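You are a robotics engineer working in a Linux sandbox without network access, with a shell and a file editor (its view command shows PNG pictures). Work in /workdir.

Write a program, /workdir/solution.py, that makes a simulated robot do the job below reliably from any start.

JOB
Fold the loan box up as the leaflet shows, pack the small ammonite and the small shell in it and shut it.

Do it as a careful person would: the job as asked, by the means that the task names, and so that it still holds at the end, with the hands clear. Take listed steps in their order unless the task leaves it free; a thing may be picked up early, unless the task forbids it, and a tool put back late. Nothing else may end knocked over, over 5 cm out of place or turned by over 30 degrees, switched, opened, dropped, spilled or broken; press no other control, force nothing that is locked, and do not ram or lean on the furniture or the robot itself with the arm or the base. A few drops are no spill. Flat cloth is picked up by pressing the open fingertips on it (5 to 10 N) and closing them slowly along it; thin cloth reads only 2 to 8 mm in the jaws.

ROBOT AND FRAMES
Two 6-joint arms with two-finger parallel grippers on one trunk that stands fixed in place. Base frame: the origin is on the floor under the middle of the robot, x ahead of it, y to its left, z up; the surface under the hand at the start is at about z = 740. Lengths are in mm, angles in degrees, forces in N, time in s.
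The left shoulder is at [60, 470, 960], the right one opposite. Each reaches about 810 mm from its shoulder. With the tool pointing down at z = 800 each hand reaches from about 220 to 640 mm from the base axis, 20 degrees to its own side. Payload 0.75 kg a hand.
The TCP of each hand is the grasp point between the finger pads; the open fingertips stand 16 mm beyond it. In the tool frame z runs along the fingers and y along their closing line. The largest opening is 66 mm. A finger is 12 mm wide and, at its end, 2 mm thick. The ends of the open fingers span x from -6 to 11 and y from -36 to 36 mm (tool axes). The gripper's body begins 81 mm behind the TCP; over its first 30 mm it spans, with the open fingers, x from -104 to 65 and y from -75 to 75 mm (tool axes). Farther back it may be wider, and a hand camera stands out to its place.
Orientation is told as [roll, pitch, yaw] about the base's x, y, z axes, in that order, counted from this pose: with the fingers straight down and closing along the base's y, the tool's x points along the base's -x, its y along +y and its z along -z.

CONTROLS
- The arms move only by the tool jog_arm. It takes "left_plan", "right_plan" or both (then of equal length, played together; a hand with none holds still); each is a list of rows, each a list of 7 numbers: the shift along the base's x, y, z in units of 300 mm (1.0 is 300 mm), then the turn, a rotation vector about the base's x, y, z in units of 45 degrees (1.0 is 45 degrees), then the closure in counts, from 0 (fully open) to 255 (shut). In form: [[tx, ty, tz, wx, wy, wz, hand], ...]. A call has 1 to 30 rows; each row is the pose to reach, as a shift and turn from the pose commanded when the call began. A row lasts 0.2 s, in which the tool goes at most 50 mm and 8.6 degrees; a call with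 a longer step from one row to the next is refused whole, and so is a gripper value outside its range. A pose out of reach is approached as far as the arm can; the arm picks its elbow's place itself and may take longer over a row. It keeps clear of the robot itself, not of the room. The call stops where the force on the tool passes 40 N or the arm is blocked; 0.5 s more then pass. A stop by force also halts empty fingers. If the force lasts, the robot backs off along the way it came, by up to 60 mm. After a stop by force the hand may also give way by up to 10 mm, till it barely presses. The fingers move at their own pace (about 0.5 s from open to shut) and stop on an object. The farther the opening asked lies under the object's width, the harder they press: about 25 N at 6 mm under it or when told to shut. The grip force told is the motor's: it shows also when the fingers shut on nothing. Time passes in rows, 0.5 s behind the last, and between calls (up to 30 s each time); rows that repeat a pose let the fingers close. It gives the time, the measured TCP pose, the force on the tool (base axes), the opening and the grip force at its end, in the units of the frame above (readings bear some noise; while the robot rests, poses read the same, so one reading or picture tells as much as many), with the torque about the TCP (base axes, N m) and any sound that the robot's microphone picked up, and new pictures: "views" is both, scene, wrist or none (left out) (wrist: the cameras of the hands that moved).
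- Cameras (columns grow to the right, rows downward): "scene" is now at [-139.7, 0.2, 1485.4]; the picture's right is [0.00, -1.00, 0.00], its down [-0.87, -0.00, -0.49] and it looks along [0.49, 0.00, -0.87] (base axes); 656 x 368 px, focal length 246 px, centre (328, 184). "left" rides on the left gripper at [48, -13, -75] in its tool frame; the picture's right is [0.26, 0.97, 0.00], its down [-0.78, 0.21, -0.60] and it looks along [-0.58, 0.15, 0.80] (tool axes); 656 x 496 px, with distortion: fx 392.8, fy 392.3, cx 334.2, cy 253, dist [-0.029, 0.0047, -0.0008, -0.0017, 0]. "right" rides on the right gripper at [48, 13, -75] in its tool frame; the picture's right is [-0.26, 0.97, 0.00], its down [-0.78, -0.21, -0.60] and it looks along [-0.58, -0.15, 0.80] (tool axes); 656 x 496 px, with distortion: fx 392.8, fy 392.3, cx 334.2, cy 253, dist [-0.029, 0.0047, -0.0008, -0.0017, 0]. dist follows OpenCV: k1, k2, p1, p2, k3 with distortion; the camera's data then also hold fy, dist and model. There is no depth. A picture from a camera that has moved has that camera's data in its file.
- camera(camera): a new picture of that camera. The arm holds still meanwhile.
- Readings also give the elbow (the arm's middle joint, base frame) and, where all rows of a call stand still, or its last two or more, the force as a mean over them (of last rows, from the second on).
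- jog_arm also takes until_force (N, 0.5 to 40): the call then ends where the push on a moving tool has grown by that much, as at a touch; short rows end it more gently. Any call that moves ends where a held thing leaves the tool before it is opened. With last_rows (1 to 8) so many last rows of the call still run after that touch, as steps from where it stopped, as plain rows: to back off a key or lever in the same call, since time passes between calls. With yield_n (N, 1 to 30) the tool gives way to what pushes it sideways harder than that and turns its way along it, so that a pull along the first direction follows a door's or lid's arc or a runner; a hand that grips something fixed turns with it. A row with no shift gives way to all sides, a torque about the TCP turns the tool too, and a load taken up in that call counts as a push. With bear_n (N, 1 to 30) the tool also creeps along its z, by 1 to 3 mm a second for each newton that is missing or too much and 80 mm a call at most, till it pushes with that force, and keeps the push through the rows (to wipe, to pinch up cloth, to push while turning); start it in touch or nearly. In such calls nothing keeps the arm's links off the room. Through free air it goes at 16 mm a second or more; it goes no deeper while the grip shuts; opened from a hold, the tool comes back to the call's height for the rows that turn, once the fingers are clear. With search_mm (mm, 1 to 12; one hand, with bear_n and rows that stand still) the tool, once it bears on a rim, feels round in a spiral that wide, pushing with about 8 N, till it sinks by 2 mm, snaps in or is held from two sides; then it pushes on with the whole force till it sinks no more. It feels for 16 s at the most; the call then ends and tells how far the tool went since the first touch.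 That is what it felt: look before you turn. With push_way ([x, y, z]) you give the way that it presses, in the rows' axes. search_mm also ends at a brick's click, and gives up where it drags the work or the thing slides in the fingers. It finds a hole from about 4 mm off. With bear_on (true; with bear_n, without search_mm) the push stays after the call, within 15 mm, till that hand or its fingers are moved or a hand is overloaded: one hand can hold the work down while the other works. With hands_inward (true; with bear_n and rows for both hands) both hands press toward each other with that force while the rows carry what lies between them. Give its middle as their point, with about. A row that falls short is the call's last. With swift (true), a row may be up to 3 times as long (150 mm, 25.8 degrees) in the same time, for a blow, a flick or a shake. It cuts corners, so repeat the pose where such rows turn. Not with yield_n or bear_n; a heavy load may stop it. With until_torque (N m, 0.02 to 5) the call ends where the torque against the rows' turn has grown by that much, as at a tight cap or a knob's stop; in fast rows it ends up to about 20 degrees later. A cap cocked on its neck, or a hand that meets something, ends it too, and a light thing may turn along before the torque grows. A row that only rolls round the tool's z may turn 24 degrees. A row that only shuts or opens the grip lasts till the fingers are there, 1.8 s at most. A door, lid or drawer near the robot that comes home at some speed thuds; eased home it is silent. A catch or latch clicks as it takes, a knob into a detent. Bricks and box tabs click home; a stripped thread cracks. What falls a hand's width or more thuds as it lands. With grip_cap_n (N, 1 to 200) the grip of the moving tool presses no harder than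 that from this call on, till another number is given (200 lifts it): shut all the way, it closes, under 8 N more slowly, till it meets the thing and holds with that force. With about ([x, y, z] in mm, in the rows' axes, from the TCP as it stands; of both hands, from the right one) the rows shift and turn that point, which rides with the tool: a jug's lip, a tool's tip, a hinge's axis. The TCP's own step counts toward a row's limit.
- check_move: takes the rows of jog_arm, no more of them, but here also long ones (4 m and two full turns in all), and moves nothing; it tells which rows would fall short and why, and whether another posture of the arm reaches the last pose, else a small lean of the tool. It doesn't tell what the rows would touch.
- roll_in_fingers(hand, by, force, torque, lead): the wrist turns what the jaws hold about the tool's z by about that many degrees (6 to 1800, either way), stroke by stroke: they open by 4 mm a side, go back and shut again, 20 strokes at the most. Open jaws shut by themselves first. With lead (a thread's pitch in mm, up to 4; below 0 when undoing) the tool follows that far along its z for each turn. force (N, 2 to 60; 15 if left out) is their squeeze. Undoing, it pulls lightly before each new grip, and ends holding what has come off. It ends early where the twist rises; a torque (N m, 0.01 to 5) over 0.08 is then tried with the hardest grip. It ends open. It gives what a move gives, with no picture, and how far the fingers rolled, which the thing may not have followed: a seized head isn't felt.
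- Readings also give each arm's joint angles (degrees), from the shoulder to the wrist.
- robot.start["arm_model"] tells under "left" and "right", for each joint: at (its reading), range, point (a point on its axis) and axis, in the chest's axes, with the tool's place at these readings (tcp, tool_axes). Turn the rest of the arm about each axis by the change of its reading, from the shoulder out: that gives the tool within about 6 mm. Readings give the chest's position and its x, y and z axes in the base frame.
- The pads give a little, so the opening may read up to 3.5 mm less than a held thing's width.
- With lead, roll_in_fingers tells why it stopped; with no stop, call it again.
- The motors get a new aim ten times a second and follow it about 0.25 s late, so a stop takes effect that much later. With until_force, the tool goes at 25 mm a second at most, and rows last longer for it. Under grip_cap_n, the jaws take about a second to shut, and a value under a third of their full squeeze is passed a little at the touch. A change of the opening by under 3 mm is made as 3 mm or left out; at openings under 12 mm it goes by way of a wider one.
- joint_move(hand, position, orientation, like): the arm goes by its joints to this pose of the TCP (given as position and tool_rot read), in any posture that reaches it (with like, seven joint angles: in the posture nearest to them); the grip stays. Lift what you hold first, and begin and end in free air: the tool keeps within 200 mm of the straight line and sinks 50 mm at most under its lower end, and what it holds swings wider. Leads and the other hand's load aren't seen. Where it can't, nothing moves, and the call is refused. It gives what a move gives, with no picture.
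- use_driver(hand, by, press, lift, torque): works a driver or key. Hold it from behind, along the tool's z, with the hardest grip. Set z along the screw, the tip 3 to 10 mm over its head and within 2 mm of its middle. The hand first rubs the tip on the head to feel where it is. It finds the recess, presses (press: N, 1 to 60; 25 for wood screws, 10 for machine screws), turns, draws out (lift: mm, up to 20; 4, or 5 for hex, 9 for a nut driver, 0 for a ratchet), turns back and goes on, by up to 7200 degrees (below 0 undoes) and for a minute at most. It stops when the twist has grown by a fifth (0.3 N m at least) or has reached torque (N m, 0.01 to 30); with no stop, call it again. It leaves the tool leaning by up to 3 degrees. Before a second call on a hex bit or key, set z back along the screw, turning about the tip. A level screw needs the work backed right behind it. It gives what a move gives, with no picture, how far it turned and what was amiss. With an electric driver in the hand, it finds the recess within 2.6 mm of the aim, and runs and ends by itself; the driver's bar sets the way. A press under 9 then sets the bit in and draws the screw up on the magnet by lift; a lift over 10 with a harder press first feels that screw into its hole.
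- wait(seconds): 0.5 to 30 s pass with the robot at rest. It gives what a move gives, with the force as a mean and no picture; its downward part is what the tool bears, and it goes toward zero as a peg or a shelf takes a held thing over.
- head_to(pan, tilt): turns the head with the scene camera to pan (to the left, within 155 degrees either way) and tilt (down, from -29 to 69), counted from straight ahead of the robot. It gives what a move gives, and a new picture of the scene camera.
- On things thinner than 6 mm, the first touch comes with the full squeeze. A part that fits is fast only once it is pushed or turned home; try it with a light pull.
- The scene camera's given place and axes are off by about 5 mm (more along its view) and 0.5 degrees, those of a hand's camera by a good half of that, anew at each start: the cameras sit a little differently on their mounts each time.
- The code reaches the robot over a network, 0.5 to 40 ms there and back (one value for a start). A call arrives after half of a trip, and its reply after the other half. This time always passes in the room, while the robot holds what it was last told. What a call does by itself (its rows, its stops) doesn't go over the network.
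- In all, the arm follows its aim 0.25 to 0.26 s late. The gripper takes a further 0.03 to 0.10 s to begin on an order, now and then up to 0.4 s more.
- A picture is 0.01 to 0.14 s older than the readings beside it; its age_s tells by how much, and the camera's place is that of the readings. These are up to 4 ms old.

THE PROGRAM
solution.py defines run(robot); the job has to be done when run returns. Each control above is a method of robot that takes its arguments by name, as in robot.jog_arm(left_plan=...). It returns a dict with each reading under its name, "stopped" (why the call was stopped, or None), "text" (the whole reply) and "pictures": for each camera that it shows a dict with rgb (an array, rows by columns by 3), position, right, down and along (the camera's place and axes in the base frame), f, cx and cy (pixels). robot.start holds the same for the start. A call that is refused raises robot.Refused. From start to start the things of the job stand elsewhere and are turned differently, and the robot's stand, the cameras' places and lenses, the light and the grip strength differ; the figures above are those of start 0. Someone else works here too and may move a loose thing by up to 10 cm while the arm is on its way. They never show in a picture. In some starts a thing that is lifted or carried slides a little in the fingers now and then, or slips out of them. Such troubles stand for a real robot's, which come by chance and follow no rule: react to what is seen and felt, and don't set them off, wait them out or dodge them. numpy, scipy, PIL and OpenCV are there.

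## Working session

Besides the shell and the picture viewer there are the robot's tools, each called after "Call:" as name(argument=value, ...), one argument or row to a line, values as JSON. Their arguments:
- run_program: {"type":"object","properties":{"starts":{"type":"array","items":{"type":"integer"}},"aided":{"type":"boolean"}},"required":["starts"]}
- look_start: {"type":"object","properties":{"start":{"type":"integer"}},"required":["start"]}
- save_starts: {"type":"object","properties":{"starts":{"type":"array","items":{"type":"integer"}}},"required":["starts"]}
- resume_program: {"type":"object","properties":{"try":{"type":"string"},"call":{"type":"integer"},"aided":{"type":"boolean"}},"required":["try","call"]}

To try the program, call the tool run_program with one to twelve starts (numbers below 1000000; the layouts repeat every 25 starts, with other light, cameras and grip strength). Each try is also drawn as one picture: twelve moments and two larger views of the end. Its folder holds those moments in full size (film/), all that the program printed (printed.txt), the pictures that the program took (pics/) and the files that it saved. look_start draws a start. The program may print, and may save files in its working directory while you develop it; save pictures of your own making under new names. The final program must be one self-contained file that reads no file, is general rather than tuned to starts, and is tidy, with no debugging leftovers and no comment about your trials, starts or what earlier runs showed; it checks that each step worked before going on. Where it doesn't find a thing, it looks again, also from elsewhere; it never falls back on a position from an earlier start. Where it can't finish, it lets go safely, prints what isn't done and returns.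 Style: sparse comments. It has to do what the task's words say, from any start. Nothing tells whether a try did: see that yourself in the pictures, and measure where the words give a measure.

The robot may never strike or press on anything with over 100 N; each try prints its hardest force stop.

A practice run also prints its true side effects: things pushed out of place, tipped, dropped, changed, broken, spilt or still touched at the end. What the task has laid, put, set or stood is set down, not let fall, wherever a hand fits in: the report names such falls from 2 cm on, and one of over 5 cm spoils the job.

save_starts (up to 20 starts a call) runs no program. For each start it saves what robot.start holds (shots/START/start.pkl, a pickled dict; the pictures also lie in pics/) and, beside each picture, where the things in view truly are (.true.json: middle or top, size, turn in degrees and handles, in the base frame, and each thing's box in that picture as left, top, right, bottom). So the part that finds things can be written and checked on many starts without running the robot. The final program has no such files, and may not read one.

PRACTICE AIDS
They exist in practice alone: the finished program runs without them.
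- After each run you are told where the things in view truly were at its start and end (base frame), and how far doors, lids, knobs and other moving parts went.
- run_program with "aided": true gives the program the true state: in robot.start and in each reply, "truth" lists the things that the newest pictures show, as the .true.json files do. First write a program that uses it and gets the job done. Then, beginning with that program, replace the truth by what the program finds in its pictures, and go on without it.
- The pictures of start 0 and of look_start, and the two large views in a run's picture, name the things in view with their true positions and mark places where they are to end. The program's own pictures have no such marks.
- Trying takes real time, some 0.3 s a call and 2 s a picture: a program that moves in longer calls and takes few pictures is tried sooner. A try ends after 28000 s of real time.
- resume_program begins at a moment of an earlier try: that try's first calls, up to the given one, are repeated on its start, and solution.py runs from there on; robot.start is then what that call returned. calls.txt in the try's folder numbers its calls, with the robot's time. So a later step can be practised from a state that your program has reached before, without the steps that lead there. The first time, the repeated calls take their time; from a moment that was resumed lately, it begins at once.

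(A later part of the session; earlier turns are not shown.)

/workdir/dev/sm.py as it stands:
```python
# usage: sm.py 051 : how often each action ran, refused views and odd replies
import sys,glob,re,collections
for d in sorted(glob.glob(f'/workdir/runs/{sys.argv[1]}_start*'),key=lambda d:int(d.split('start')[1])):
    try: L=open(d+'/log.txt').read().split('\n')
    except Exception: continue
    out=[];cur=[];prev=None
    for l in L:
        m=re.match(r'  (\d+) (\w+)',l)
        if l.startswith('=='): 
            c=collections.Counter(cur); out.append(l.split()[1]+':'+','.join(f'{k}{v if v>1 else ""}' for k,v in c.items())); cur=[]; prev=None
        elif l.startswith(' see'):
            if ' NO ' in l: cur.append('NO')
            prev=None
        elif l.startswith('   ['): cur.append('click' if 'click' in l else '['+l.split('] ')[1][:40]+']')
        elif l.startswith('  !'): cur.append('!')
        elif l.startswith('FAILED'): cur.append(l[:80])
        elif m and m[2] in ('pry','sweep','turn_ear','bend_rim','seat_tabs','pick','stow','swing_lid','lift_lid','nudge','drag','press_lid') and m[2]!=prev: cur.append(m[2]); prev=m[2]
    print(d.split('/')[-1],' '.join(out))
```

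Call:
run_program(
  starts=[2,8,9,10,11,12,13,14],
  aided=true,
)

```text
start 2: the program ran to its end; ended at 1082 s after 478 calls; force stops 0; side effects: none; picture: runs/052_start2/film.png
truly, at the start (base frame, mm): loan box middle [461.0, -87.0, 741.0], turned 144.0 degrees; small ammonite middle [480.0, 168.0, 751.0], turned -65.0 degrees; loan box inside top [460.0, -89.0, 743.0], turned 144.0 degrees; small shell middle [332.0, 170.0, 751.0], turned 50.0 degrees; loan box right front ear middle [431.0, 52.0, 741.0], turned to -0.0 degrees (shut 90.0, open 0.0); loan box right back ear middle [320.0, -101.0, 741.0], turned to 0.0 degrees (shut 90.0, open 0.0); loan box right lid wing middle [275.0, -181.0, 741.0], turned to 0.0 degrees (shut 90.0, open 0.0); loan box back wall middle [406.0, -163.0, 741.0], turned to -0.0 degrees (shut 90.0, open 0.0); loan box lid middle [354.0, -235.0, 741.0], turned to -0.0 degrees (shut 90.0, open 0.0); loan box right side middle [375.0, -25.0, 741.0], turned to -0.0 degrees (shut 90.0, open 0.0); loan box inner wall middle [548.0, 33.0, 741.0], turned to 0.0 degrees (shut 90.0, open 0.0); loan box wall top middle [532.0, 11.0, 741.0], turned to -0.0 degrees (shut 90.0, open 0.0); loan box lid flap middle [304.0, -303.0, 741.0], turned to 0.0 degrees (shut 90.0, open 0.0); loan box front wall middle [516.0, -11.0, 741.0], turned to -0.0 degrees (shut 90.0, open 0.0); loan box left lid wing middle [429.0, -293.0, 741.0], turned to 0.0 degrees (shut 90.0, open 0.0); loan box left back ear middle [492.0, -225.0, 741.0], turned to 0.0 degrees (shut 90.0, open 0.0)
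truly, at the end (base frame, mm): loan box middle [358.0, 111.0, 741.0], turned -179.0 degrees; loan box wall top middle [356.0, 177.0, 791.0], turned to 87.9 degrees (shut 90.0, open 0.0); loan box front wall middle [356.0, 180.0, 766.0], turned to 89.4 degrees (shut 90.0, open 0.0); loan box right front ear middle [303.0, 176.0, 766.0], turned to 89.6 degrees (shut 90.0, open 0.0); loan box inner wall middle [356.0, 173.0, 767.0], turned to 91.3 degrees (shut 90.0, open 0.0); loan box lid flap middle [356.0, 169.0, 770.0], turned to 87.0 degrees (shut 90.0, open 0.0); girdle plate middle [420.0, 728.0, 801.0], turned 0.0 degrees; loan box lid middle [358.0, 104.0, 790.0], turned to 92.6 degrees (shut 90.0, open 0.0); loan box right side middle [276.0, 109.0, 766.0], turned to 89.2 degrees (shut 90.0, open 0.0); loan box right lid wing middle [281.0, 105.0, 772.0], turned to 90.6 degrees (shut 90.0, open 0.0); loan box left lid wing middle [433.0, 109.0, 772.0], turned to 95.6 degrees (shut 90.0, open 0.0); loan box left side middle [439.0, 113.0, 766.0], turned to 89.2 degrees (shut 90.0, open 0.0); girdle plate middle [420.0, 773.0, 801.0], turned 0.0 degrees; girdle holder middle [420.0, 750.0, 750.0], turned -90.0 degrees; skull middle [265.0, 802.0, 752.0], turned -90.0 degrees; loan box back wall middle [359.0, 41.0, 766.0], turned to 87.4 degrees (shut 90.0, open 0.0)
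truly, parts that move: loan box right front ear turns from 90 (shut) to 0 (open) degrees: -0 at the start, -11.3 to 149.2 on the way, 89.6 at the end; loan box right back ear turns from 90 (shut) to 0 (open) degrees: 0 at the start, -11.2 to 149.4 on the way, 89.4 at the end; loan box right lid wing turns from 90 (shut) to 0 (open) degrees: 0 at the start, 0 to 155.5 on the way, 90.6 at the end; loan box back wall turns from 90 (shut) to 0 (open) degrees: -0 at the start, -1.3 to 90.5 on the way, 87.4 at the end; loan box lid turns from 90 (shut) to 0 (open) degrees: -0 at the start, -0.1 to 92.7 on the way, 92.6 at the end; loan box right side turns from 90 (shut) to 0 (open) degrees: -0 at the start, -0 to 139.9 on the way, 89.2 at the end; loan box inner wall turns from 90 (shut) to 0 (open) degrees: 0 at the start, 0 to 110.6 on the way, 91.3 at the end; loan box wall top turns from 90 (shut) to 0 (open) degrees: -0 at the start, -0.1 to 89.4 on the way, 87.9 at the end
== s10 call 476 t=1074

start 8: the program ran to its end; ended at 1231 s after 589 calls; force stops 3, the hardest at 45 N; side effects: none; picture: runs/052_start8/film.png
truly, at the start (base frame, mm): loan box middle [367.0, -132.0, 741.0], turned 171.0 degrees; small ammonite middle [269.0, 115.0, 751.0], turned -74.0 degrees; loan box inside top [367.0, -133.0, 743.0], turned 171.0 degrees; small shell middle [348.0, 226.0, 751.0], turned -105.0 degrees; loan box left side middle [472.0, -149.0, 741.0], turned to -0.0 degrees (shut 90.0, open 0.0); loan box back wall middle [352.0, -224.0, 741.0], turned to -0.0 degrees (shut 90.0, open 0.0); loan box front wall middle [382.0, -39.0, 741.0], turned to -0.0 degrees (shut 90.0, open 0.0); loan box left back ear middle [457.0, -241.0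, 741.0], turned to 0.0 degrees (shut 90.0, open 0.0); loan box right side middle [262.0, -115.0, 741.0], turned to -0.0 degrees (shut 90.0, open 0.0); loan box left front ear middle [487.0, -55.0, 741.0], turned to -0.0 degrees (shut 90.0, open 0.0); loan box wall top middle [386.0, -12.0, 741.0], turned to -0.0 degrees (shut 90.0, open 0.0); loan box right back ear middle [247.0, -207.0, 741.0], turned to 0.0 degrees (shut 90.0, open 0.0); loan box inner wall middle [391.0, 15.0, 741.0], turned to 0.0 degrees (shut 90.0, open 0.0); loan box lid middle [338.0, -312.0, 741.0], turned to -0.0 degrees (shut 90.0, open 0.0); loan box right front ear middle [277.0, -21.0, 741.0], turned to -0.0 degrees (shut 90.0, open 0.0); loan box left lid wing middle [432.0, -330.0, 741.0], turned to 0.0 degrees (shut 90.0, open 0.0)
truly, at the end (base frame, mm): loan box middle [349.0, 110.0, 741.0], turned -180.0 degrees; loan box wall top middle [349.0, 176.0, 791.0], turned to 85.0 degrees (shut 90.0, open 0.0); girdle plate middle [420.0, 678.0, 801.0], turned 0.0 degrees; loan box right front ear middle [296.0, 176.0, 766.0], turned to 89.6 degrees (shut 90.0, open 0.0); loan box front wall middle [349.0, 179.0, 766.0], turned to 89.4 degrees (shut 90.0, open 0.0); loan box inner wall middle [349.0, 172.0, 767.0], turned to 94.2 degrees (shut 90.0, open 0.0); loan box lid flap middle [349.0, 168.0, 771.0], turned to 87.1 degrees (shut 90.0, open 0.0); girdle plate middle [420.0, 723.0, 801.0], turned 0.0 degrees; girdle holder middle [420.0, 700.0, 750.0], turned -90.0 degrees; loan box lid middle [349.0, 103.0, 791.0], turned to 92.5 degrees (shut 90.0, open 0.0); loan box right side middle [267.0, 110.0, 766.0], turned to 89.2 degrees (shut 90.0, open 0.0); loan box right lid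 wing middle [272.0, 106.0, 772.0], turned to 91.0 degrees (shut 90.0, open 0.0); skull middle [265.0, 752.0, 752.0], turned -90.0 degrees; loan box left side middle [431.0, 110.0, 766.0], turned to 89.2 degrees (shut 90.0, open 0.0); loan box right back ear middle [295.0, 44.0, 766.0], turned to 89.4 degrees (shut 90.0, open 0.0); loan box back wall middle [349.0, 40.0, 766.0], turned to 87.4 degrees (shut 90.0, open 0.0)
truly, parts that move: loan box left side turns from 90 (shut) to 0 (open) degrees: -0 at the start, -0 to 138.3 on the way, 89.2 at the end; loan box back wall turns from 90 (shut) to 0 (open) degrees: -0 at the start, -2.6 to 90.5 on the way, 87.4 at the end; loan box front wall turns from 90 (shut) to 0 (open) degrees: -0 at the start, -3.7 to 91.2 on the way, 89.4 at the end; loan box left back ear turns from 90 (shut) to 0 (open) degrees: 0 at the start, -7.8 to 149.2 on the way, 89.4 at the end; loan box right side turns from 90 (shut) to 0 (open) degrees: -0 at the start, -0 to 139.7 on the way, 89.2 at the end; loan box left front ear turns from 90 (shut) to 0 (open) degrees: -0 at the start, -7.8 to 148.3 on the way, 89.6 at the end; loan box wall top turns from 90 (shut) to 0 (open) degrees: -0 at the start, -0.2 to 96.1 on the way, 85 at the end; loan box right back ear turns from 90 (shut) to 0 (open) degrees: 0 at the start, -10.7 to 149.7 on the way, 89.4 at the end
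== s10 call 587 t=1224

start 9: the program ran to its end; ended at 179 s after 100 calls; force stops 0; side effects: none; picture: runs/052_start9/film.png
truly, at the start (base frame, mm): loan box middle [348.0, -144.0, 741.0], turned -156.0 degrees; small ammonite middle [455.0, 72.0, 751.0], turned -34.0 degrees; loan box inside top [348.0, -145.0, 743.0], turned -156.0 degrees; small shell middle [522.0, -41.0, 751.0], turned -1.0 degrees; loan box inner wall middle [288.0, -7.0, 741.0], turned to 0.0 degrees (shut 90.0, open 0.0); loan box left front ear middle [407.0, -14.0, 741.0], turned to -0.0 degrees (shut 90.0, open 0.0); loan box wall top middle [299.0, -32.0, 741.0], turned to -0.0 degrees (shut 90.0, open 0.0); loan box front wall middle [310.0, -58.0, 741.0], turned to -0.0 degrees (shut 90.0, open 0.0); loan box back wall middle [385.0, -230.0, 741.0], turned to -0.0 degrees (shut 90.0, open 0.0); loan box right back ear middle [288.0, -272.0, 741.0], turned to 0.0 degrees (shut 90.0, open 0.0); loan box lid middle [420.0, -311.0, 741.0], turned to -0.0 degrees (shut 90.0, open 0.0); loan box right side middle [250.0, -186.0, 741.0], turned to -0.0 degrees (shut 90.0, open 0.0); loan box right lid wing middle [334.0, -352.0, 741.0], turned to 0.0 degrees (shut 90.0, open 0.0); loan box left back ear middle [482.0, -187.0, 741.0], turned to 0.0 degrees (shut 90.0, open 0.0); loan box left side middle [445.0, -101.0, 741.0], turned to -0.0 degrees (shut 90.0, open 0.0); loan box left lid wing middle [509.0, -276.0, 741.0], turned to 0.0 degrees (shut 90.0, open 0.0)
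truly, at the end (base frame, mm): loan box middle [348.0, -144.0, 741.0], turned -156.0 degrees; small ammonite middle [386.0, 267.0, 751.0], turned -40.0 degrees; loan box inside top [348.0, -145.0, 743.0], turned -156.0 degrees; small shell middle [324.0, 142.0, 751.0], turned -1.0 degrees; girdle plate middle [420.0, 528.0, 801.0], turned 0.0 degrees; loan box right lid wing middle [334.0, -352.0, 741.0], turned to 0.0 degrees (shut 90.0, open 0.0); girdle plate middle [420.0, 573.0, 801.0], turned 0.0 degrees; loan box lid flap middle [454.0, -388.0, 741.0], turned to 0.0 degrees (shut 90.0, open 0.0); girdle holder middle [420.0, 550.0, 750.0], turned -90.0 degrees; loan box right back ear middle [288.0, -272.0, 741.0], turned to 0.0 degrees (shut 90.0, open 0.0); skull middle [265.0, 602.0, 752.0], turned -90.0 degrees; loan box lid middle [420.0, -311.0, 741.0], turned to -0.0 degrees (shut 90.0, open 0.0); loan box back wall middle [385.0, -230.0, 741.0], turned to -0.0 degrees (shut 90.0, open 0.0); loan box right side middle [250.0, -186.0, 741.0], turned to -0.0 degrees (shut 90.0, open 0.0); loan box left lid wing middle [509.0, -276.0, 741.0], turned to 0.0 degrees (shut 90.0, open 0.0); loan box left back ear middle [482.0, -187.0, 741.0], turned to 0.0 degrees (shut 90.0, open 0.0)
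truly, parts that move: loan box inner wall turns from 90 (shut) to 0 (open) degrees: 0 at the start, 0 to 0 on the way, 0 at the end; loan box left front ear turns from 90 (shut) to 0 (open) degrees: -0 at the start, -0 to -0 on the way, -0 at the end; loan box wall top turns from 90 (shut) to 0 (open) degrees: -0 at the start, -0 to -0 on the way, -0 at the end; loan box front wall turns from 90 (shut) to 0 (open) degrees: -0 at the start, -0 to -0 on the way, -0 at the end; loan box back wall turns from 90 (shut) to 0 (open) degrees: -0 at the start, -0 to -0 on the way, -0 at the end; loan box right back ear turns from 90 (shut) to 0 (open) degrees: 0 at the start, 0 to 0 on the way, 0 at the end; loan box lid turns from 90 (shut) to 0 (open) degrees: -0 at the start, -0 to -0 on the way, -0 at the end; loan box right side turns from 90 (shut) to 0 (open) degrees: -0 at the start, -0 to -0 on the way, -0 at the end
== end call 100 t=179

start 10: the program ran to its end; ended at 1044 s after 444 calls; force stops 0; side effects: none; picture: runs/052_start10/film.png
truly, at the start (base frame, mm): loan box middle [310.0, -188.0, 741.0], turned 174.0 degrees; small ammonite middle [330.0, 113.0, 751.0], turned 116.0 degrees; loan box inside top [310.0, -190.0, 743.0], turned 174.0 degrees; small shell middle [389.0, 36.0, 751.0], turned 71.0 degrees; loan box inner wall middle [326.0, -40.0, 741.0], turned to 0.0 degrees (shut 90.0, open 0.0); loan box wall top middle [323.0, -67.0, 741.0], turned to -0.0 degrees (shut 90.0, open 0.0); loan box left lid wing middle [385.0, -382.0, 741.0], turned to 0.0 degrees (shut 90.0, open 0.0); loan box left back ear middle [406.0, -292.0, 741.0], turned to 0.0 degrees (shut 90.0, open 0.0); loan box front wall middle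 [320.0, -95.0, 741.0], turned to -0.0 degrees (shut 90.0, open 0.0); loan box lid middle [291.0, -369.0, 741.0], turned to 0.0 degrees (shut 90.0, open 0.0); loan box back wall middle [300.0, -281.0, 741.0], turned to -0.0 degrees (shut 90.0, open 0.0); loan box right front ear middle [215.0, -82.0, 741.0], turned to -0.0 degrees (shut 90.0, open 0.0); loan box lid flap middle [282.0, -453.0, 741.0], turned to 0.0 degrees (shut 90.0, open 0.0); loan box left side middle [416.0, -199.0, 741.0], turned to -0.0 degrees (shut 90.0, open 0.0); loan box left front ear middle [426.0, -105.0, 741.0], turned to -0.0 degrees (shut 90.0, open 0.0); loan box right side middle [205.0, -177.0, 741.0], turned to -0.0 degrees (shut 90.0, open 0.0)
truly, at the end (base frame, mm): loan box middle [355.0, 103.0, 741.0], turned -180.0 degrees; girdle plate middle [370.0, 628.0, 801.0], turned 0.0 degrees; girdle plate middle [370.0, 673.0, 801.0], turned 0.0 degrees; loan box wall top middle [354.0, 169.0, 791.0], turned to 82.9 degrees (shut 90.0, open 0.0); girdle holder middle [370.0, 650.0, 750.0], turned -90.0 degrees; loan box right front ear middle [302.0, 169.0, 766.0], turned to 89.6 degrees (shut 90.0, open 0.0); loan box front wall middle [354.0, 172.0, 766.0], turned to 89.4 degrees (shut 90.0, open 0.0); loan box inner wall middle [354.0, 165.0, 767.0], turned to 96.2 degrees (shut 90.0, open 0.0); loan box lid flap middle [354.0, 161.0, 771.0], turned to 87.1 degrees (shut 90.0, open 0.0); skull middle [215.0, 702.0, 752.0], turned -90.0 degrees; loan box lid middle [355.0, 96.0, 791.0], turned to 92.5 degrees (shut 90.0, open 0.0); loan box right side middle [273.0, 103.0, 766.0], turned to 89.2 degrees (shut 90.0, open 0.0); loan box right lid wing middle [278.0, 99.0,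 772.0], turned to 92.3 degrees (shut 90.0, open 0.0); loan box left lid wing middle [430.0, 99.0, 772.0], turned to 94.2 degrees (shut 90.0, open 0.0); loan box left side middle [436.0, 103.0, 766.0], turned to 89.2 degrees (shut 90.0, open 0.0); loan box right back ear middle [300.0, 37.0, 766.0], turned to 89.5 degrees (shut 90.0, open 0.0)
truly, parts that move: loan box inner wall turns from 90 (shut) to 0 (open) degrees: 0 at the start, 0 to 113.1 on the way, 96.2 at the end; loan box wall top turns from 90 (shut) to 0 (open) degrees: -0 at the start, -0.1 to 83.1 on the way, 82.9 at the end; loan box left lid wing turns from 90 (shut) to 0 (open) degrees: 0 at the start, 0 to 161.9 on the way, 94.2 at the end; loan box left back ear turns from 90 (shut) to 0 (open) degrees: 0 at the start, -4.4 to 149.2 on the way, 89.5 at the end; loan box front wall turns from 90 (shut) to 0 (open) degrees: -0 at the start, -1.3 to 90.9 on the way, 89.4 at the end; loan box lid turns from 90 (shut) to 0 (open) degrees: 0 at the start, -0.2 to 92.5 on the way, 92.5 at the end; loan box back wall turns from 90 (shut) to 0 (open) degrees: -0 at the start, -1.7 to 90.5 on the way, 87.4 at the end; loan box right front ear turns from 90 (shut) to 0 (open) degrees: -0 at the start, -13.3 to 150 on the way, 89.6 at the end
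== s10 call 442 t=1036

start 11: the program ran to its end; ended at 1075 s after 465 calls; force stops 0; side effects: none; picture: runs/052_start11/film.png
truly, at the start (base frame, mm): loan box middle [257.0, -97.0, 741.0], turned 171.0 degrees; small ammonite middle [329.0, 214.0, 751.0], turned 16.0 degrees; loan box inside top [257.0, -99.0, 743.0], turned 171.0 degrees; small shell middle [422.0, 246.0, 751.0], turned -40.0 degrees; loan box left side middle [362.0, -115.0, 741.0], turned to -0.0 degrees (shut 90.0, open 0.0); loan box left back ear middle [346.0, -206.0, 741.0], turned to 0.0 degrees (shut 90.0, open 0.0); loan box back wall middle [241.0, -190.0, 741.0], turned to -0.0 degrees (shut 90.0, open 0.0); loan box inner wall middle [281.0, 50.0, 741.0], turned to -0.0 degrees (shut 90.0, open 0.0); loan box left front ear middle [377.0, -21.0, 741.0], turned to -0.0 degrees (shut 90.0, open 0.0); loan box front wall middle [272.0, -5.0, 741.0], turned to -0.0 degrees (shut 90.0, open 0.0); loan box wall top middle [277.0, 23.0, 741.0], turned to -0.0 degrees (shut 90.0, open 0.0); loan box left lid wing middle [320.0, -295.0, 741.0], turned to 0.0 degrees (shut 90.0, open 0.0); loan box lid middle [227.0, -277.0, 741.0], turned to -0.0 degrees (shut 90.0, open 0.0); box leaflet middle [607.0, -61.0, 873.0], turned -93.0 degrees; loan box lid flap middle [213.0, -360.0, 741.0], turned to 0.0 degrees (shut 90.0, open 0.0)
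truly, at the end (base frame, mm): loan box middle [354.0, 104.0, 741.0], turned 179.0 degrees; loan box wall top middle [356.0, 170.0, 791.0], turned to 87.8 degrees (shut 90.0, open 0.0); loan box right front ear middle [303.0, 171.0, 766.0], turned to 89.6 degrees (shut 90.0, open 0.0); loan box front wall middle [356.0, 173.0, 766.0], turned to 89.4 degrees (shut 90.0, open 0.0); loan box inner wall middle [356.0, 166.0, 767.0], turned to 91.4 degrees (shut 90.0, open 0.0); loan box lid flap middle [356.0, 162.0, 770.0], turned to 87.0 degrees (shut 90.0, open 0.0); girdle plate middle [370.0, 728.0, 801.0], turned 0.0 degrees; loan box lid middle [354.0, 97.0, 790.0], turned to 92.6 degrees (shut 90.0, open 0.0); loan box right side middle [272.0, 106.0, 766.0], turned to 89.2 degrees (shut 90.0, open 0.0); loan box right lid wing middle [278.0, 102.0, 772.0], turned to 91.3 degrees (shut 90.0, open 0.0); girdle plate middle [370.0, 773.0, 801.0], turned 0.0 degrees; loan box left side middle [436.0, 102.0, 766.0], turned to 89.2 degrees (shut 90.0, open 0.0); girdle holder middle [370.0, 750.0, 750.0], turned -90.0 degrees; loan box right back ear middle [298.0, 39.0, 766.0], turned to 89.4 degrees (shut 90.0, open 0.0); loan box back wall middle [352.0, 34.0, 766.0], turned to 87.4 degrees (shut 90.0, open 0.0); skull middle [215.0, 802.0, 752.0], turned -90.0 degrees
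truly, parts that move: loan box left side turns from 90 (shut) to 0 (open) degrees: -0 at the start, -0 to 140.5 on the way, 89.2 at the end; loan box left back ear turns from 90 (shut) to 0 (open) degrees: 0 at the start, -12.4 to 147.8 on the way, 89.4 at the end; loan box back wall turns from 90 (shut) to 0 (open) degrees: -0 at the start, -1.3 to 90.5 on the way, 87.4 at the end; loan box inner wall turns from 90 (shut) to 0 (open) degrees: -0 at the start, -0 to 109.4 on the way, 91.4 at the end; loan box left front ear turns from 90 (shut) to 0 (open) degrees: -0 at the start, -12.4 to 147.2 on the way, 89.6 at the end; loan box front wall turns from 90 (shut) to 0 (open) degrees: -0 at the start, -2.7 to 91.1 on the way, 89.4 at the end; loan box wall top turns from 90 (shut) to 0 (open) degrees: -0 at the start, -0.2 to 91 on the way, 87.8 at the end; loan box left lid wing turns from 90 (shut) to 0 (open) degrees: 0 at the start, 0 to 161.8 on the way, 94 at the end
== s10 call 463 t=1067

start 12: the program ran to its end; ended at 1118 s after 495 calls; force stops 0; side effects: none; picture: runs/052_start12/film.png
truly, at the start (base frame, mm): loan box middle [341.0, -188.0, 741.0], turned 162.0 degrees; small ammonite middle [362.0, 81.0, 751.0], turned -10.0 degrees; loan box inside top [340.0, -190.0, 743.0], turned 162.0 degrees; small shell middle [377.0, 148.0, 751.0], turned 13.0 degrees; loan box back wall middle [311.0, -277.0, 741.0], turned to -0.0 degrees (shut 90.0, open 0.0); loan box left side middle [441.0, -222.0, 741.0], turned to -0.0 degrees (shut 90.0, open 0.0); loan box left back ear middle [412.0, -310.0, 741.0], turned to 0.0 degrees (shut 90.0, open 0.0); loan box front wall middle [370.0, -99.0, 741.0], turned to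 -0.0 degrees (shut 90.0, open 0.0); loan box right side middle [240.0, -155.0, 741.0], turned to -0.0 degrees (shut 90.0, open 0.0); loan box inner wall middle [387.0, -47.0, 741.0], turned to 0.0 degrees (shut 90.0, open 0.0); loan box right back ear middle [211.0, -244.0, 741.0], turned to 0.0 degrees (shut 90.0, open 0.0); loan box left front ear middle [471.0, -131.0, 741.0], turned to -0.0 degrees (shut 90.0, open 0.0); loan box wall top middle [379.0, -73.0, 741.0], turned to -0.0 degrees (shut 90.0, open 0.0); loan box lid middle [284.0, -361.0, 741.0], turned to -0.0 degrees (shut 90.0, open 0.0); loan box left lid wing middle [373.0, -394.0, 741.0], turned to 0.0 degrees (shut 90.0, open 0.0); loan box right front ear middle [270.0, -65.0, 741.0], turned to -0.0 degrees (shut 90.0, open 0.0)
truly, at the end (base frame, mm): loan box middle [347.0, 103.0, 741.0], turned -179.0 degrees; girdle plate middle [370.0, 578.0, 801.0], turned 0.0 degrees; girdle plate middle [370.0, 623.0, 801.0], turned 0.0 degrees; girdle holder middle [370.0, 600.0, 750.0], turned -90.0 degrees; loan box wall top middle [347.0, 169.0, 791.0], turned to 86.5 degrees (shut 90.0, open 0.0); loan box front wall middle [347.0, 172.0, 766.0], turned to 89.4 degrees (shut 90.0, open 0.0); loan box right front ear middle [294.0, 168.0, 766.0], turned to 89.6 degrees (shut 90.0, open 0.0); loan box inner wall middle [347.0, 165.0, 767.0], turned to 92.6 degrees (shut 90.0, open 0.0); skull middle [215.0, 652.0, 752.0], turned -90.0 degrees; loan box lid flap middle [347.0, 161.0, 770.0], turned to 86.9 degrees (shut 90.0, open 0.0); loan box lid middle [348.0, 96.0, 790.0], turned to 92.7 degrees (shut 90.0, open 0.0); loan box right side middle [266.0, 102.0, 766.0], turned to 89.3 degrees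 (shut 90.0, open 0.0); loan box right lid wing middle [271.0, 98.0, 772.0], turned to 91.1 degrees (shut 90.0, open 0.0); loan box left side middle [429.0, 104.0, 766.0], turned to 89.3 degrees (shut 90.0, open 0.0); narrow tail bone middle [210.0, 788.0, 772.0], turned 0.0 degrees; loan box right back ear middle [294.0, 36.0, 766.0], turned to 89.4 degrees (shut 90.0, open 0.0)
truly, parts that move: loan box back wall turns from 90 (shut) to 0 (open) degrees: -0 at the start, -0.8 to 90.5 on the way, 87.4 at the end; loan box left side turns from 90 (shut) to 0 (open) degrees: -0 at the start, -0 to 137.3 on the way, 89.3 at the end; loan box left back ear turns from 90 (shut) to 0 (open) degrees: 0 at the start, -5.7 to 147.5 on the way, 89.4 at the end; loan box front wall turns from 90 (shut) to 0 (open) degrees: -0 at the start, -2.3 to 90.9 on the way, 89.4 at the end; loan box right side turns from 90 (shut) to 0 (open) degrees: -0 at the start, -0 to 141.9 on the way, 89.3 at the end; loan box inner wall turns from 90 (shut) to 0 (open) degrees: 0 at the start, 0 to 113.5 on the way, 92.6 at the end; loan box right back ear turns from 90 (shut) to 0 (open) degrees: 0 at the start, -16.1 to 150 on the way, 89.4 at the end; loan box left front ear turns from 90 (shut) to 0 (open) degrees: -0 at the start, -5.7 to 149.1 on the way, 89.6 at the end
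== s10 call 493 t=1110

start 13: the program ran to its end; ended at 1104 s after 498 calls; force stops 0; side effects: none; picture: runs/052_start13/film.png
truly, at the start (base frame, mm): loan box middle [381.0, -114.0, 741.0], turned 170.0 degrees; small ammonite middle [437.0, 128.0, 751.0], turned -32.0 degrees; loan box inside top [381.0, -116.0, 743.0], turned 170.0 degrees; small shell middle [558.0, 146.0, 751.0], turned 85.0 degrees; loan box right side middle [277.0, -95.0, 741.0], turned to -0.0 degrees (shut 90.0, open 0.0); loan box back wall middle [364.0, -206.0, 741.0], turned to -0.0 degrees (shut 90.0, open 0.0); loan box right back ear middle [260.0, -186.0, 741.0], turned to 0.0 degrees (shut 90.0, open 0.0); loan box front wall middle [398.0, -22.0, 741.0], turned to -0.0 degrees (shut 90.0, open 0.0); loan box right front ear middle [294.0, -1.0, 741.0], turned to -0.0 degrees (shut 90.0, open 0.0); loan box wall top middle [403.0, 6.0, 741.0], turned to -0.0 degrees (shut 90.0, open 0.0); loan box inner wall middle [408.0, 33.0, 741.0], turned to 0.0 degrees (shut 90.0, open 0.0); loan box left side middle [485.0, -133.0, 741.0], turned to -0.0 degrees (shut 90.0, open 0.0); loan box lid middle [348.0, -293.0, 741.0], turned to -0.0 degrees (shut 90.0, open 0.0); loan box right lid wing middle [254.0, -279.0, 741.0], turned to 0.0 degrees (shut 90.0, open 0.0); loan box left back ear middle [468.0, -225.0, 741.0], turned to 0.0 degrees (shut 90.0, open 0.0); loan box left front ear middle [503.0, -40.0, 741.0], turned to -0.0 degrees (shut 90.0, open 0.0)
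truly, at the end (base frame, mm): loan box middle [358.0, 102.0, 741.0], turned 179.0 degrees; loan box wall top middle [359.0, 168.0, 791.0], turned to 87.1 degrees (shut 90.0, open 0.0); loan box right front ear middle [307.0, 169.0, 766.0], turned to 89.6 degrees (shut 90.0, open 0.0); girdle plate middle [420.0, 678.0, 801.0], turned 0.0 degrees; loan box front wall middle [360.0, 172.0, 766.0], turned to 89.4 degrees (shut 90.0, open 0.0); loan box inner wall middle [359.0, 164.0, 767.0], turned to 92.1 degrees (shut 90.0, open 0.0); loan box lid flap middle [359.0, 160.0, 770.0], turned to 86.9 degrees (shut 90.0, open 0.0); girdle plate middle [420.0, 723.0, 801.0], turned 0.0 degrees; girdle holder middle [420.0, 700.0, 750.0], turned -90.0 degrees; loan box lid middle [358.0, 95.0, 790.0], turned to 92.7 degrees (shut 90.0, open 0.0); loan box right side middle [276.0, 104.0, 766.0], turned to 89.3 degrees (shut 90.0, open 0.0); loan box right lid wing middle [281.0, 100.0, 772.0], turned to 90.7 degrees (shut 90.0, open 0.0); skull middle [265.0, 752.0, 752.0], turned -90.0 degrees; loan box left side middle [440.0, 100.0, 766.0], turned to 89.2 degrees (shut 90.0, open 0.0); loan box back wall middle [356.0, 32.0, 766.0], turned to 87.4 degrees (shut 90.0, open 0.0)
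truly, parts that move: loan box right side turns from 90 (shut) to 0 (open) degrees: -0 at the start, -0 to 141.8 on the way, 89.3 at the end; loan box back wall turns from 90 (shut) to 0 (open) degrees: -0 at the start, -0.9 to 90.5 on the way, 87.4 at the end; loan box right back ear turns from 90 (shut) to 0 (open) degrees: 0 at the start, -15.8 to 148.7 on the way, 89.4 at the end; loan box front wall turns from 90 (shut) to 0 (open) degrees: -0 at the start, -2.5 to 91.3 on the way, 89.4 at the end; loan box right front ear turns from 90 (shut) to 0 (open) degrees: -0 at the start, -15.9 to 149.6 on the way, 89.6 at the end; loan box wall top turns from 90 (shut) to 0 (open) degrees: -0 at the start, -0.2 to 89.6 on the way, 87.1 at the end; loan box inner wall turns from 90 (shut) to 0 (open) degrees: 0 at the start, 0 to 111.1 on the way, 92.1 at the end; loan box left side turns from 90 (shut) to 0 (open) degrees: -0 at the start, -0 to 135.7 on the way, 89.2 at the end
== s10 call 496 t=1096

start 14: the program ran to its end; ended at 730 s after 350 calls; force stops 1, the hardest at 40 N; side effects: none; picture: runs/052_start14/film.png
truly, at the start (base frame, mm): loan box middle [275.0, -99.0, 741.0], turned 161.0 degrees; small ammonite middle [335.0, 208.0, 751.0], turned -67.0 degrees; loan box inside top [275.0, -100.0, 743.0], turned 161.0 degrees; small shell middle [407.0, 313.0, 751.0], turned -27.0 degrees; loan box left side middle [375.0, -134.0, 741.0], turned to -0.0 degrees (shut 90.0, open 0.0); loan box left front ear middle [407.0, -44.0, 741.0], turned to -0.0 degrees (shut 90.0, open 0.0); loan box front wall middle [306.0, -10.0, 741.0], turned to -0.0 degrees (shut 90.0, open 0.0); loan box wall top middle [316.0, 16.0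, 741.0], turned to -0.0 degrees (shut 90.0, open 0.0); loan box inner wall middle [325.0, 42.0, 741.0], turned to 0.0 degrees (shut 90.0, open 0.0); loan box left back ear middle [344.0, -222.0, 741.0], turned to 0.0 degrees (shut 90.0, open 0.0); loan box back wall middle [244.0, -187.0, 741.0], turned to -0.0 degrees (shut 90.0, open 0.0); loan box left lid wing middle [304.0, -305.0, 741.0], turned to 0.0 degrees (shut 90.0, open 0.0); loan box lid middle [215.0, -271.0, 741.0], turned to -0.0 degrees (shut 90.0, open 0.0); box leaflet middle [693.0, -71.0, 873.0], turned -78.0 degrees; loan box lid flap middle [187.0, -350.0, 741.0], turned to 0.0 degrees (shut 90.0, open 0.0)
truly, at the end (base frame, mm): loan box middle [371.0, -28.0, 742.0], turned 180.0 degrees; small ammonite middle [322.0, 267.0, 751.0], turned -67.0 degrees; loan box inside top [371.0, -30.0, 743.0], turned 180.0 degrees; small shell middle [407.0, 313.0, 751.0], turned -27.0 degrees; loan box right back ear middle [314.0, -95.0, 769.0], turned to 86.7 degrees (shut 90.0, open 0.0); loan box right side middle [287.0, -28.0, 766.0], turned to 82.7 degrees (shut 90.0, open 0.0); loan box back wall middle [371.0, -122.0, 742.0], turned to -0.0 degrees (shut 90.0, open 0.0); loan box left back ear middle [428.0, -96.0, 769.0], turned to 86.8 degrees (shut 90.0, open 0.0); loan box right lid wing middle [275.0, -213.0, 742.0], turned to 0.2 degrees (shut 90.0, open 0.0); loan box right front ear middle [316.0, 39.0, 770.0], turned to 87.1 degrees (shut 90.0, open 0.0); loan box lid middle [370.0, -211.0, 742.0], turned to 0.0 degrees (shut 90.0, open 0.0); loan box inner wall middle [372.0, 47.0, 793.0], turned to 70.1 degrees (shut 90.0, open 0.0); loan box wall top middle [372.0, 71.0, 784.0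], turned to 42.9 degrees (shut 90.0, open 0.0); loan box left side middle [456.0, -29.0, 766.0], turned to 83.0 degrees (shut 90.0, open 0.0); loan box front wall middle [372.0, 56.0, 761.0], turned to 52.1 degrees (shut 90.0, open 0.0); loan box left front ear middle [427.0, 39.0, 769.0], turned to 85.7 degrees (shut 90.0, open 0.0)
truly, parts that move: loan box left side turns from 90 (shut) to 0 (open) degrees: -0 at the start, -0 to 139.9 on the way, 83 at the end; loan box left front ear turns from 90 (shut) to 0 (open) degrees: -0 at the start, -11.3 to 147.4 on the way, 85.7 at the end; loan box front wall turns from 90 (shut) to 0 (open) degrees: -0 at the start, -2.4 to 91.7 on the way, 52.1 at the end; loan box wall top turns from 90 (shut) to 0 (open) degrees: -0 at the start, -0.1 to 78.3 on the way, 42.9 at the end; loan box inner wall turns from 90 (shut) to 0 (open) degrees: 0 at the start, 0 to 120 on the way, 70.1 at the end; loan box left back ear turns from 90 (shut) to 0 (open) degrees: 0 at the start, -11.2 to 148.9 on the way, 86.8 at the end; loan box back wall turns from 90 (shut) to 0 (open) degrees: -0 at the start, -2.4 to 1.4 on the way, -0 at the end; loan box left lid wing turns from 90 (shut) to 0 (open) degrees: 0 at the start, 0 to 0.2 on the way, 0.2 at the end
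== end call 350 t=730
```

```bash
cd /workdir && python3 dev/sm.py 052 | cut -c1-420; echo; sed -n '/== s1/,$p' runs/052_start9/log.txt | cut -c1-170 | head -60
```

```text
052_start2 s1:!2 s2:pick s3:drag3 s4:pry2,sweep2,drag s5:drag,turn_ear4 s6:pry,sweep s7:bend_rim,seat_tabs,click s8:drag2,pry3,sweep3 s9:pick2,stow2 s10:lift_lid,swing_lid
052_start8 s1: s2:pick s3:drag,NO4 s4:pry3,[stopped in row 5 (left hand): the force ],sweep2,drag s5:drag2,turn_ear4 s6:pry,sweep s7:bend_rim,seat_tabs2,[stopped in row 2 (left hand): the held t],click s8:drag2,pry4,sweep4,[stopped in row 11 (left hand): the force],[stopped in row 4 (left hand): the force ] s9:pick2,stow2 s10:lift_lid,swing_lid
052_start9 s1: end:pick,FAILED Trouble('the fossils are in the way')
052_start10 s1:NO4 s2:pick s3:drag s4:pry2,sweep2,drag s5:drag,turn_ear4 s6:pry,sweep s7:bend_rim,seat_tabs,click s8:drag2,pry3,sweep3 s9:pick2,stow2 s10:lift_lid,swing_lid
052_start11 s1:NO5 s2:pick s3:drag s4:pry2,sweep2,drag s5:drag2,turn_ear4 s6:pry,sweep s7:bend_rim,[stopped in row 2 (left hand): the held t]3,seat_tabs,click s8:drag3,pry3,sweep3 s9:pick2,stow2 s10:lift_lid,swing_lid
052_start12 s1: s2:pick s3:drag2 s4:pry2,sweep2,drag s5:drag2,turn_ear4 s6:pry,sweep s7:bend_rim,seat_tabs,click s8:drag3,pry3,sweep3 s9:pick2,stow2 s10:lift_lid,swing_lid
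052_start13 s1: s2:pick s3:drag2 s4:pry2,sweep2,drag s5:drag2,turn_ear4 s6:pry,sweep s7:bend_rim,seat_tabs,click s8:drag2,pry3,sweep3 s9:pick2,stow2 s10:lift_lid,swing_lid
052_start14 s1:NO s2:pick s3:drag s4:pry2,sweep2,drag s5:drag,turn_ear4 s6:pry,sweep end:bend_rim,[stopped in row 2 (left hand): the held t]7,[stopped in row 3 (left hand): the held t],seat_tabs3,[stopped in row 2 (right hand): the force],[stopped in row 1 (left hand): the held t],FAILED Trouble('the tabs of the front wall do not catch')

== s1 call 37 t=88
  41 travel   r tip[-169.9  -14.8   65.8] e[ 2.4  1.1 -2.6] F[3.6 1.6 0.8] g66.1
  43 pick   r tip[-188.7  -21.3   34.1] e[-0.4 -1.1  2.2] F[4.3 0.6 0.8] g66.1
  44 pick   r tip[-188.5  -21.1   31.5] e[-0.3 -0.9 -0.4] F[ 0.  -0.2 -0. ] g66.1
  45 pick   r tip[-200.   -24.5    5.5] e[-0.2 -0.1  0.9] F[4.3 0.6 1.1] g66.1
  46 pick   r tip[-201.7  -25.3    6.3] e[-1.9 -0.8  1.7] F[2.8 0.3 2.4] g48.3
  47 set_aside shell=(320,142,780) 
  48 set_down shell=(325,143,760)  r tip[ -94.7 -271.6   14.5] e[-2.4 -0.4  2. ] F[ 1.5  2.1 -0.3] g48.3
  49 set_down shell=(323,139,752)  r tip[ -91.7 -268.8    7. ] e[ 0.4  2.2 -5.5] F[-1.6 -0.8 -0.7] g48.3
  50 set_down   r tip[ -91.7 -269.3    6.5] e[ 0.4  1.8 -6. ] F[-5.3 -5.1 -1.3] g48.3
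  51 set_down   r tip[ -92.5 -269.8    8.2] e[-0.4  1.3 -4.3] F[-2.4 -1.8 -1.5] g48.3
  52 set_down   r tip[ -91.9 -268.7    6.5] e[ 0.2  2.2 -6. ] F[-5.1 -4.7 -2.5] g48.3
  53 set_down shell=(324,142,752)  r tip[ -93.5 -271.3    6.4] e[-1.3 -0.2  2.9] F[4.1 4.4 2.3] g48.3
  54 set_down   r tip[ -93.8 -271.6    5.2] e[-1.5 -0.5  1.7] F[1.8 3.5 1.3] g60.0
  55 set_down   r tip[ -92.4 -269.6   68.9] e[-0.2  1.4 -4.6] F[ 0.  -0.7 -2.3] g60.0
  59 travel   l tip[-179.3 -159.1   70.2] e[ 0.9 -3.4 -3.9] F[ 1.6 -4.2  0.5] g66.1
  61 pick   l tip[-184.  -154.5   35.3] e[-1.3  1.2  1.3] F[-1.   0.5  1.5] g66.1
  62 pick   l tip[-181.7 -158.3   31.4] e[ 0.9 -2.5 -2.7] F[ 1.1 -2.1  0.1] g66.1
  63 pick   l tip[-183.1 -156.6   33.8] e[-0.5 -0.9 -0.2] F[ 0.6 -0.1 -0.2] g66.1
  64 pick   l tip[-182.9 -157.4    3.6] e[-0.2 -1.7 -0.4] F[-0.6 -1.5  1.1] g66.1
  65 pick   l tip[-181.6 -159.4    0.7] e[ 1.  -3.5 -3.4] F[ 1.  -0.5  0.3] g44.1
  66 set_aside ammonite=(387,266,782) 
  67 set_down ammonite=(387,267,763)  l tip[-195.8 -367.2   12.6] e[ 0.9 -1.5  0.6] F[-0.8  0.6  0.5] g43.7
  68 set_down ammonite=(386,267,752)  l tip[-195.5 -367.3    1.9] e[ 1.2 -1.6 -1.1] F[ 0.2 -0.1  0.2] g43.7
  69 set_down   l tip[-195.1 -367.2    1.8] e[ 1.5 -1.5 -1.2] F[-0.3  0.3  0.9] g55.9
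  70 set_down   l tip[-197.8 -363.5   73.4] e[-1.1  2.1  0.4] F[ 0.1  0.2 -0.9] g55.9
FAILED Trouble('the fossils are in the way')
== end call 100 t=179
```

```bash
cd /workdir && sed -n '/== s6/,$p' runs/052_start14/log.txt | cut -c1-215 | head -64
```

```text
== s6 call 231 t=524
  232 travel   l tip[ -44.9 -148.1   90.8] e[-0.  -1.  -0.6] F[-0.1 -0.   1. ] g45.1
  233 bend_rim   l tip[ -44.7 -107.1   33.4] e[ 0.3  0.4 -0.1] F[ 1.6 -2.1  0.5] g45.1
  234 bend_rim front=43 top=4 inner=14  l tip[ -45.3 -105.9   33.6] e[-0.3  1.6  0. ] F[ 2.  -2.4  2.1] g2.4
  235 bend_rim front=8 top=75 inner=32  l tip[ -45.6 -119.7    9.1] e[-0.7 -2.7  0.3] F[ 4.  -6.9  8.8] g3.6
  236 bend_rim front=6 top=78 
  237 bend_rim front=33 top=60 inner=15  l tip[ -45.5 -111.2   29. ] e[-0.6 -2.1 -1.2] F[-2.6  1.6  0.7] g2.4
  238 bend_rim front=28 top=44  l tip[ -46.1 -110.1   28.7] e[-1.1 -1.1 -1.5] F[-3.   3.  -1.2] g30.5
  239 bend_rim inner=19  l tip[-45.3 -95.  102.6] e[-0.2 -0.4 -1.1] F[-0.7  1.3 -2.1] g30.5
 see241 l 30 ok 221 235 0 box[3.9 6.1] 1.2 front=27~1(28) top=49~4(44) inner=14~5(19) FBE=91~3(87)
  244 roll_rim front=86 NFE=89 FFE=90 
  245 insist front=90 top=42 NFE=94 FFE=95  l tip[-47.2 -52.3  59.7] e[-2.2 -0.4  0.3] F[ 2.4 -4.2  1.9] g51.6 r tip[ 1.2 38.1  4.3] e[-0.6  1.3 -0.7] F[ 2.   2.2 27.3] g20.2
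  246 insist top=48 inner=25 NFE=96 FFE=97  l tip[-47.3 -49.6  53.6] e[-2.3  0.4  1.3] F[ 2.6 -4.6  1.3] g49.0 r tip[ 1.2 38.1  4.3] e[-0.6  1.3 -0.7] F[ 2.6  1.6 26.7] g20.2
  247 insist top=57 inner=38 FS=84  l tip[-47.7 -49.9  45.4] e[-2.6  0.3  1. ] F[ 2.3 -2.8  4. ] g43.0 r tip[ 1.2 38.1  4.3] e[-0.6  1.3 -0.7] F[ 2.1  1.6 26.2] g20.2
  248 insist top=55 inner=53 NS=85  l tip[-47.8 -51.4  41.8] e[-2.7 -0.2  3.1] F[ 2.5 -3.3  6.5] g39.6 r tip[ 1.2 38.1  4.3] e[-0.6  1.3 -0.7] F[ 1.6  0.3 23.6] g20.2
  249 insist top=51 inner=74 NFE=94 FFE=94  l tip[-48.1 -53.2  33.8] e[-3.  -0.2  4.9] F[ 2.8 -4.4  8.3] g36.0 r tip[ 1.1 38.1  4.3] e[-0.7  1.3 -0.7] F[ 1.1  0.7 22.5] g20.2
   [250] stopped in row 2 (left hand): the held thing left the tool; the commanded pose is now the measured one
  250 insist front=88 inner=96 NFE=89 FS=86 FFE=89  l tip[-48.6 -57.4  22. ] e[-3.5 -1.5  1.1] F[ 0.7 -1.5  0.6] g30.7 r tip[ 1.1 37.6  4.6] e[-0.7  0.8 -0.4] F[2.  1.3 4.7] g19.9
   [251] stopped in row 3 (left hand): the held thing left the tool; the commanded pose is now the measured one
  251 insist top=54 inner=93  l tip[-47.7 -57.7  22.2] e[-2.6 -1.7  1.2] F[ 1.1 -1.2 -0.1] g29.5 r tip[ 1.4 38.4  5. ] e[-0.3  1.5  0.1] F[0.1 0.  0.2] g19.9
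  252 insist top=57 inner=89  l tip[-47.8 -57.   22.3] e[-2.8 -1.1  1.4] F[ 0.5 -2.  -0.1] g30.0 r tip[ 1.3 38.6  4.6] e[-0.5  1.7 -0.3] F[ 0.3 -0.8 17. ] g19.7
   [253] stopped in row 2 (left hand): the held thing left the tool; the commanded pose is now the measured one
  253 insist top=60 inner=95 NS=87 FBE=89  l tip[-49.7 -59.6  21.1] e[-4.6 -0.8  9.2] F[-0.6 -2.6 -1.5] g23.3 r tip[ 1.1 38.7  4.8] e[-0.7  1.8 -0.1] F[0.4 2.8 4.1] g19.4
  254 insist   l tip[-50.2 -58.9  20.9] e[-4.9 -0.3  9. ] F[ 0.8 -3.9  2.9] g23.5 r tip[ 0.8 39.   4.5] e[-1.   2.1 -0.4] F[ 0.6  1.2 19.8] g19.4
  255 insist front=90 top=64 inner=113 box=(358,-2,178)  l tip[-51.4 -64.7  20.3] e[-6.2 -1.  12.4] F[ 0.6 -2.6  4.7] g9.8 r tip[ 0.7 39.4  4.3] e[-1.1  2.5 -0.6] F[ 0.4  4.1 21.3] g19.2
  256 insist top=66 FS=88  l tip[-51.4 -65.   20.1] e[-6.1  0.5 12.2] F[ 0.5 -2.5  2.3] g8.4 r tip[ 0.7 39.3  4.4] e[-1.1  2.4 -0.5] F[ 0.8  3.5 21. ] g19.2
  257 let_go FBE=87 box=(360,-6,179)  r tip[-3.6 33.8 44.2] e[-5.2 -2.8  9.1] F[-2.2 -0.4 -3.6] g20.2
  258 seat_tabs inner=115  r tip[ 58.  -66.9  72.6] e[-3.9 -3.1 10.5] F[1.3 3.1 0. ] g0.0
  259 seat_tabs   r tip[ 61.2 -64.9  63.7] e[-0.7 -1.3  1.6] F[ 0.1 -0.1  1.1] g0.0
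  260 seat_tabs   r tip[ 61.9 -63.3  61.1] e[-0.1  0.2 -1. ] F[-0.2 -2.   0.5] g0.0
  261 insist inner=113 tilt=2  r tip[ 63.  -62.3  52.7] e[1.  1.1 0.6] F[ 2.   3.7 11.2] g0.0
  262 insist   r tip[ 62.9 -62.5  52.6] e[0.9 0.9 0.5] F[ 0.   3.6 18.3] g0.0
  263 insist   r tip[ 62.9 -62.7  52.6] e[0.8 0.7 0.5] F[ 0.3  1.1 25.9] g0.0
  264 insist top=70 inner=107  l tip[-52.3 -61.9  19.8] e[-6.9  3.3 11.9] F[-1.8  0.9 -0.9] g12.5 r tip[ 62.9 -63.4  52.3] e[0.8 0.1 0.2] F[-0.8  0.3 24. ] g0.0
  265 insist   l tip[-52.  -61.7  19.8] e[-6.7  3.5 11.9] F[-1.2  1.1 -1.1] g16.3 r tip[ 62.9 -63.4  52.3] e[0.8 0.1 0.2] F[-0.7 -0.7 23.8] g0.0
  266 insist   l tip[-51.8 -61.7  19.8] e[-6.5  3.5 11.8] F[-2.4  1.2 -1. ] g30.5 r tip[ 62.9 -63.3  52.3] e[0.8 0.2 0.2] F[-0.   0.1 23.9] g0.0
  267 seat_tabs tilt=0  r tip[ 60.2  95.4 101.1] e[ 0.5 -1.2 -1. ] F[-0.9 -2.7 -0.4] g0.0
  268 seat_tabs   l tip[-51.1 -58.3  90.1] e[-5.7  7.  12.2] F[ 0.3 -1.2 -0.7] g30.5
 see270 l 30 ok 314 312 14 box[4.3 7. ] 1.0 front=90~7(90) top=53~10(70) inner=61~14(108) NFE=86~3(90) FFE=86~3(90) FBE=91~3(87)
 see272 l 30 ok 215 213 0 box[4.4 6.8] 0.9 front=90~1(90) top=54~9(70) inner=61~13(108) NFE=86~3(90) FFE=86~3(90) FBE=90~1(87)
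  273 travel front=62 top=44 inner=72 NS=91 NBE=92 FS=90 FBE=91 box=(361,-4,178) 
  274 hold front=51 inner=68 FFE=87 
   [278] stopped in row 2 (right hand): the force on the tool passed its limit at 40 N (the readings are from after the stop); the commanded pose is now the me
  278 hold NBE=94 FBE=93 
  279 withdraw NS=83 NFE=87 NBE=87 FS=82 FBE=87 
  280 withdraw inner=65 NS=75 FS=75 box=(363,-3,179) 
 see282 l 30 ok 236 235 40 box[3.3 5.9] 0.3 front=49~1(50) top=44~14(44) inner=48~19(65) FBE=91~2(86)
  283 travel top=42 
 see289 l 30 ok 184 195 0 box[3.7 6. ] 0.3 inner=48~3(65) FBE=92~2(86)
  292 roll_rim front=89 top=32 inner=55 NS=77 NFE=110 FS=77 FFE=111 
  293 insist front=92 NS=79 NFE=104 FS=79 FFE=105  l tip[-47.  -51.1  60.1] e[-1.9  0.9  0.7] F[ 1.4 -3.8  1.3] g52.3 r tip[ 1.6 38.4  4.3] e[ 1.1  1.8 -0.6] F[ 1.1  3.7 23.9] g19.9
  294 insist front=88 NFE=98 FFE=98  l tip[-47.4 -50.8  53.6] e[-2.3 -0.8  1.4] F[ 2.1 -4.5  2.1] g49.4 r tip[ 1.6 38.4  4.3] e[ 1.1  1.8 -0.6] F[ 1.3  2.  24.1] g19.9
  295 insist front=92 top=30 inner=65 NS=81 FS=81 FFE=100  l tip[-48.  -49.6  46.7] e[-2.9  0.5  2.2] F[ 1.9 -3.6  4.1] g43.4 r tip[ 1.6 38.4  4.3] e[ 1.1  1.8 -0.6] F[ 2.3  2.4 23.1] g19.9
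  296 insist top=23 inner=80 FFE=98  l tip[-47.9 -50.2  46.2] e[-2.9  1.   7.5] F[ 3.5 -5.9 10.7] g40.3 r tip[ 1.5 38.4  4.2] e[ 1.   1.8 -0.7] F[ 0.9  1.9 24. ] g19.9
  297 insist top=33 inner=92 NS=83 NFE=93 FS=84 FFE=93  l tip[-47.9 -53.   34.4] e[-2.9  0.   5.5] F[ 1.2 -2.4  6. ] g36.0 r tip[ 1.6 38.4  4.3] e[ 1.1  1.8 -0.6] F[ 1.6  4.1 23.6] g19.9
   [298] stopped in row 2 (left hand): the held thing left the tool; the commanded pose is now the measured one
  298 insist front=88 top=44 inner=99 NS=85 NFE=89 FFE=89  l tip[-47.5 -57.3  24.7] e[-2.5 -1.3  3.8] F[-0.7  1.3  1. ] g32.4 r tip[ 1.5 38.   4.6] e[ 1.   1.5 -0.4] F[-0.3  1.3  1.1] g19.7
  299 insist top=47 FS=86  l tip[-48.6 -57.3  22.6] e[-3.5 -1.4  1.6] F[-1.9  0.2  4. ] g29.5 r tip[ 1.2 38.3  4.4] e[ 0.7  1.7 -0.5] F[-0.3 -3.  18. ] g19.7
   [300] stopped in row 2 (left hand): the held thing left the tool; the commanded pose is now the measured one
  300 insist top=49 inner=104  l tip[-49.1 -59.9  22.1] e[-4.1 -1.1 10.1] F[ 1.1 -2.1  1.4] g24.5 r tip[ 1.2 38.2  4.6] e[ 0.7  1.6 -0.3] F[-0.6  2.6  4.4] g19.4
  301 insist top=51 inner=101  l tip[-49.5 -59.3  21.9] e[-4.4 -0.6  9.9] F[ 0.9 -2.9  5. ] g24.7 r tip[ 1.1 38.5  4.4] e[ 0.6  2.  -0.6] F[-1.2 -2.2 19.8] g19.4
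   [302] stopped in row 2 (left hand): the held thing left the tool; the commanded pose is now the measured one
  302 insist front=90 top=59 inner=113 NS=88 NBE=89 FS=88  l tip[-50.9 -63.7  21.1] e[-5.7 -0.2 13.2] F[ 1.  -1.9  1. ] g13.2 r tip[ 1.  38.9  4.6] e[ 0.5  2.4 -0.4] F[-0.5  1.9  4.6] g19.0
  303 insist top=61  l tip[-51.4 -63.7  19.1] e[-6.2 -0.2 11.2] F[ 1.6 -3.7  3.8] g13.0 r tip[ 0.8 39.1  4.5] e[ 0.3  2.5 -0.5] F[ 0.1 -0.8 21.9] g19.0
```

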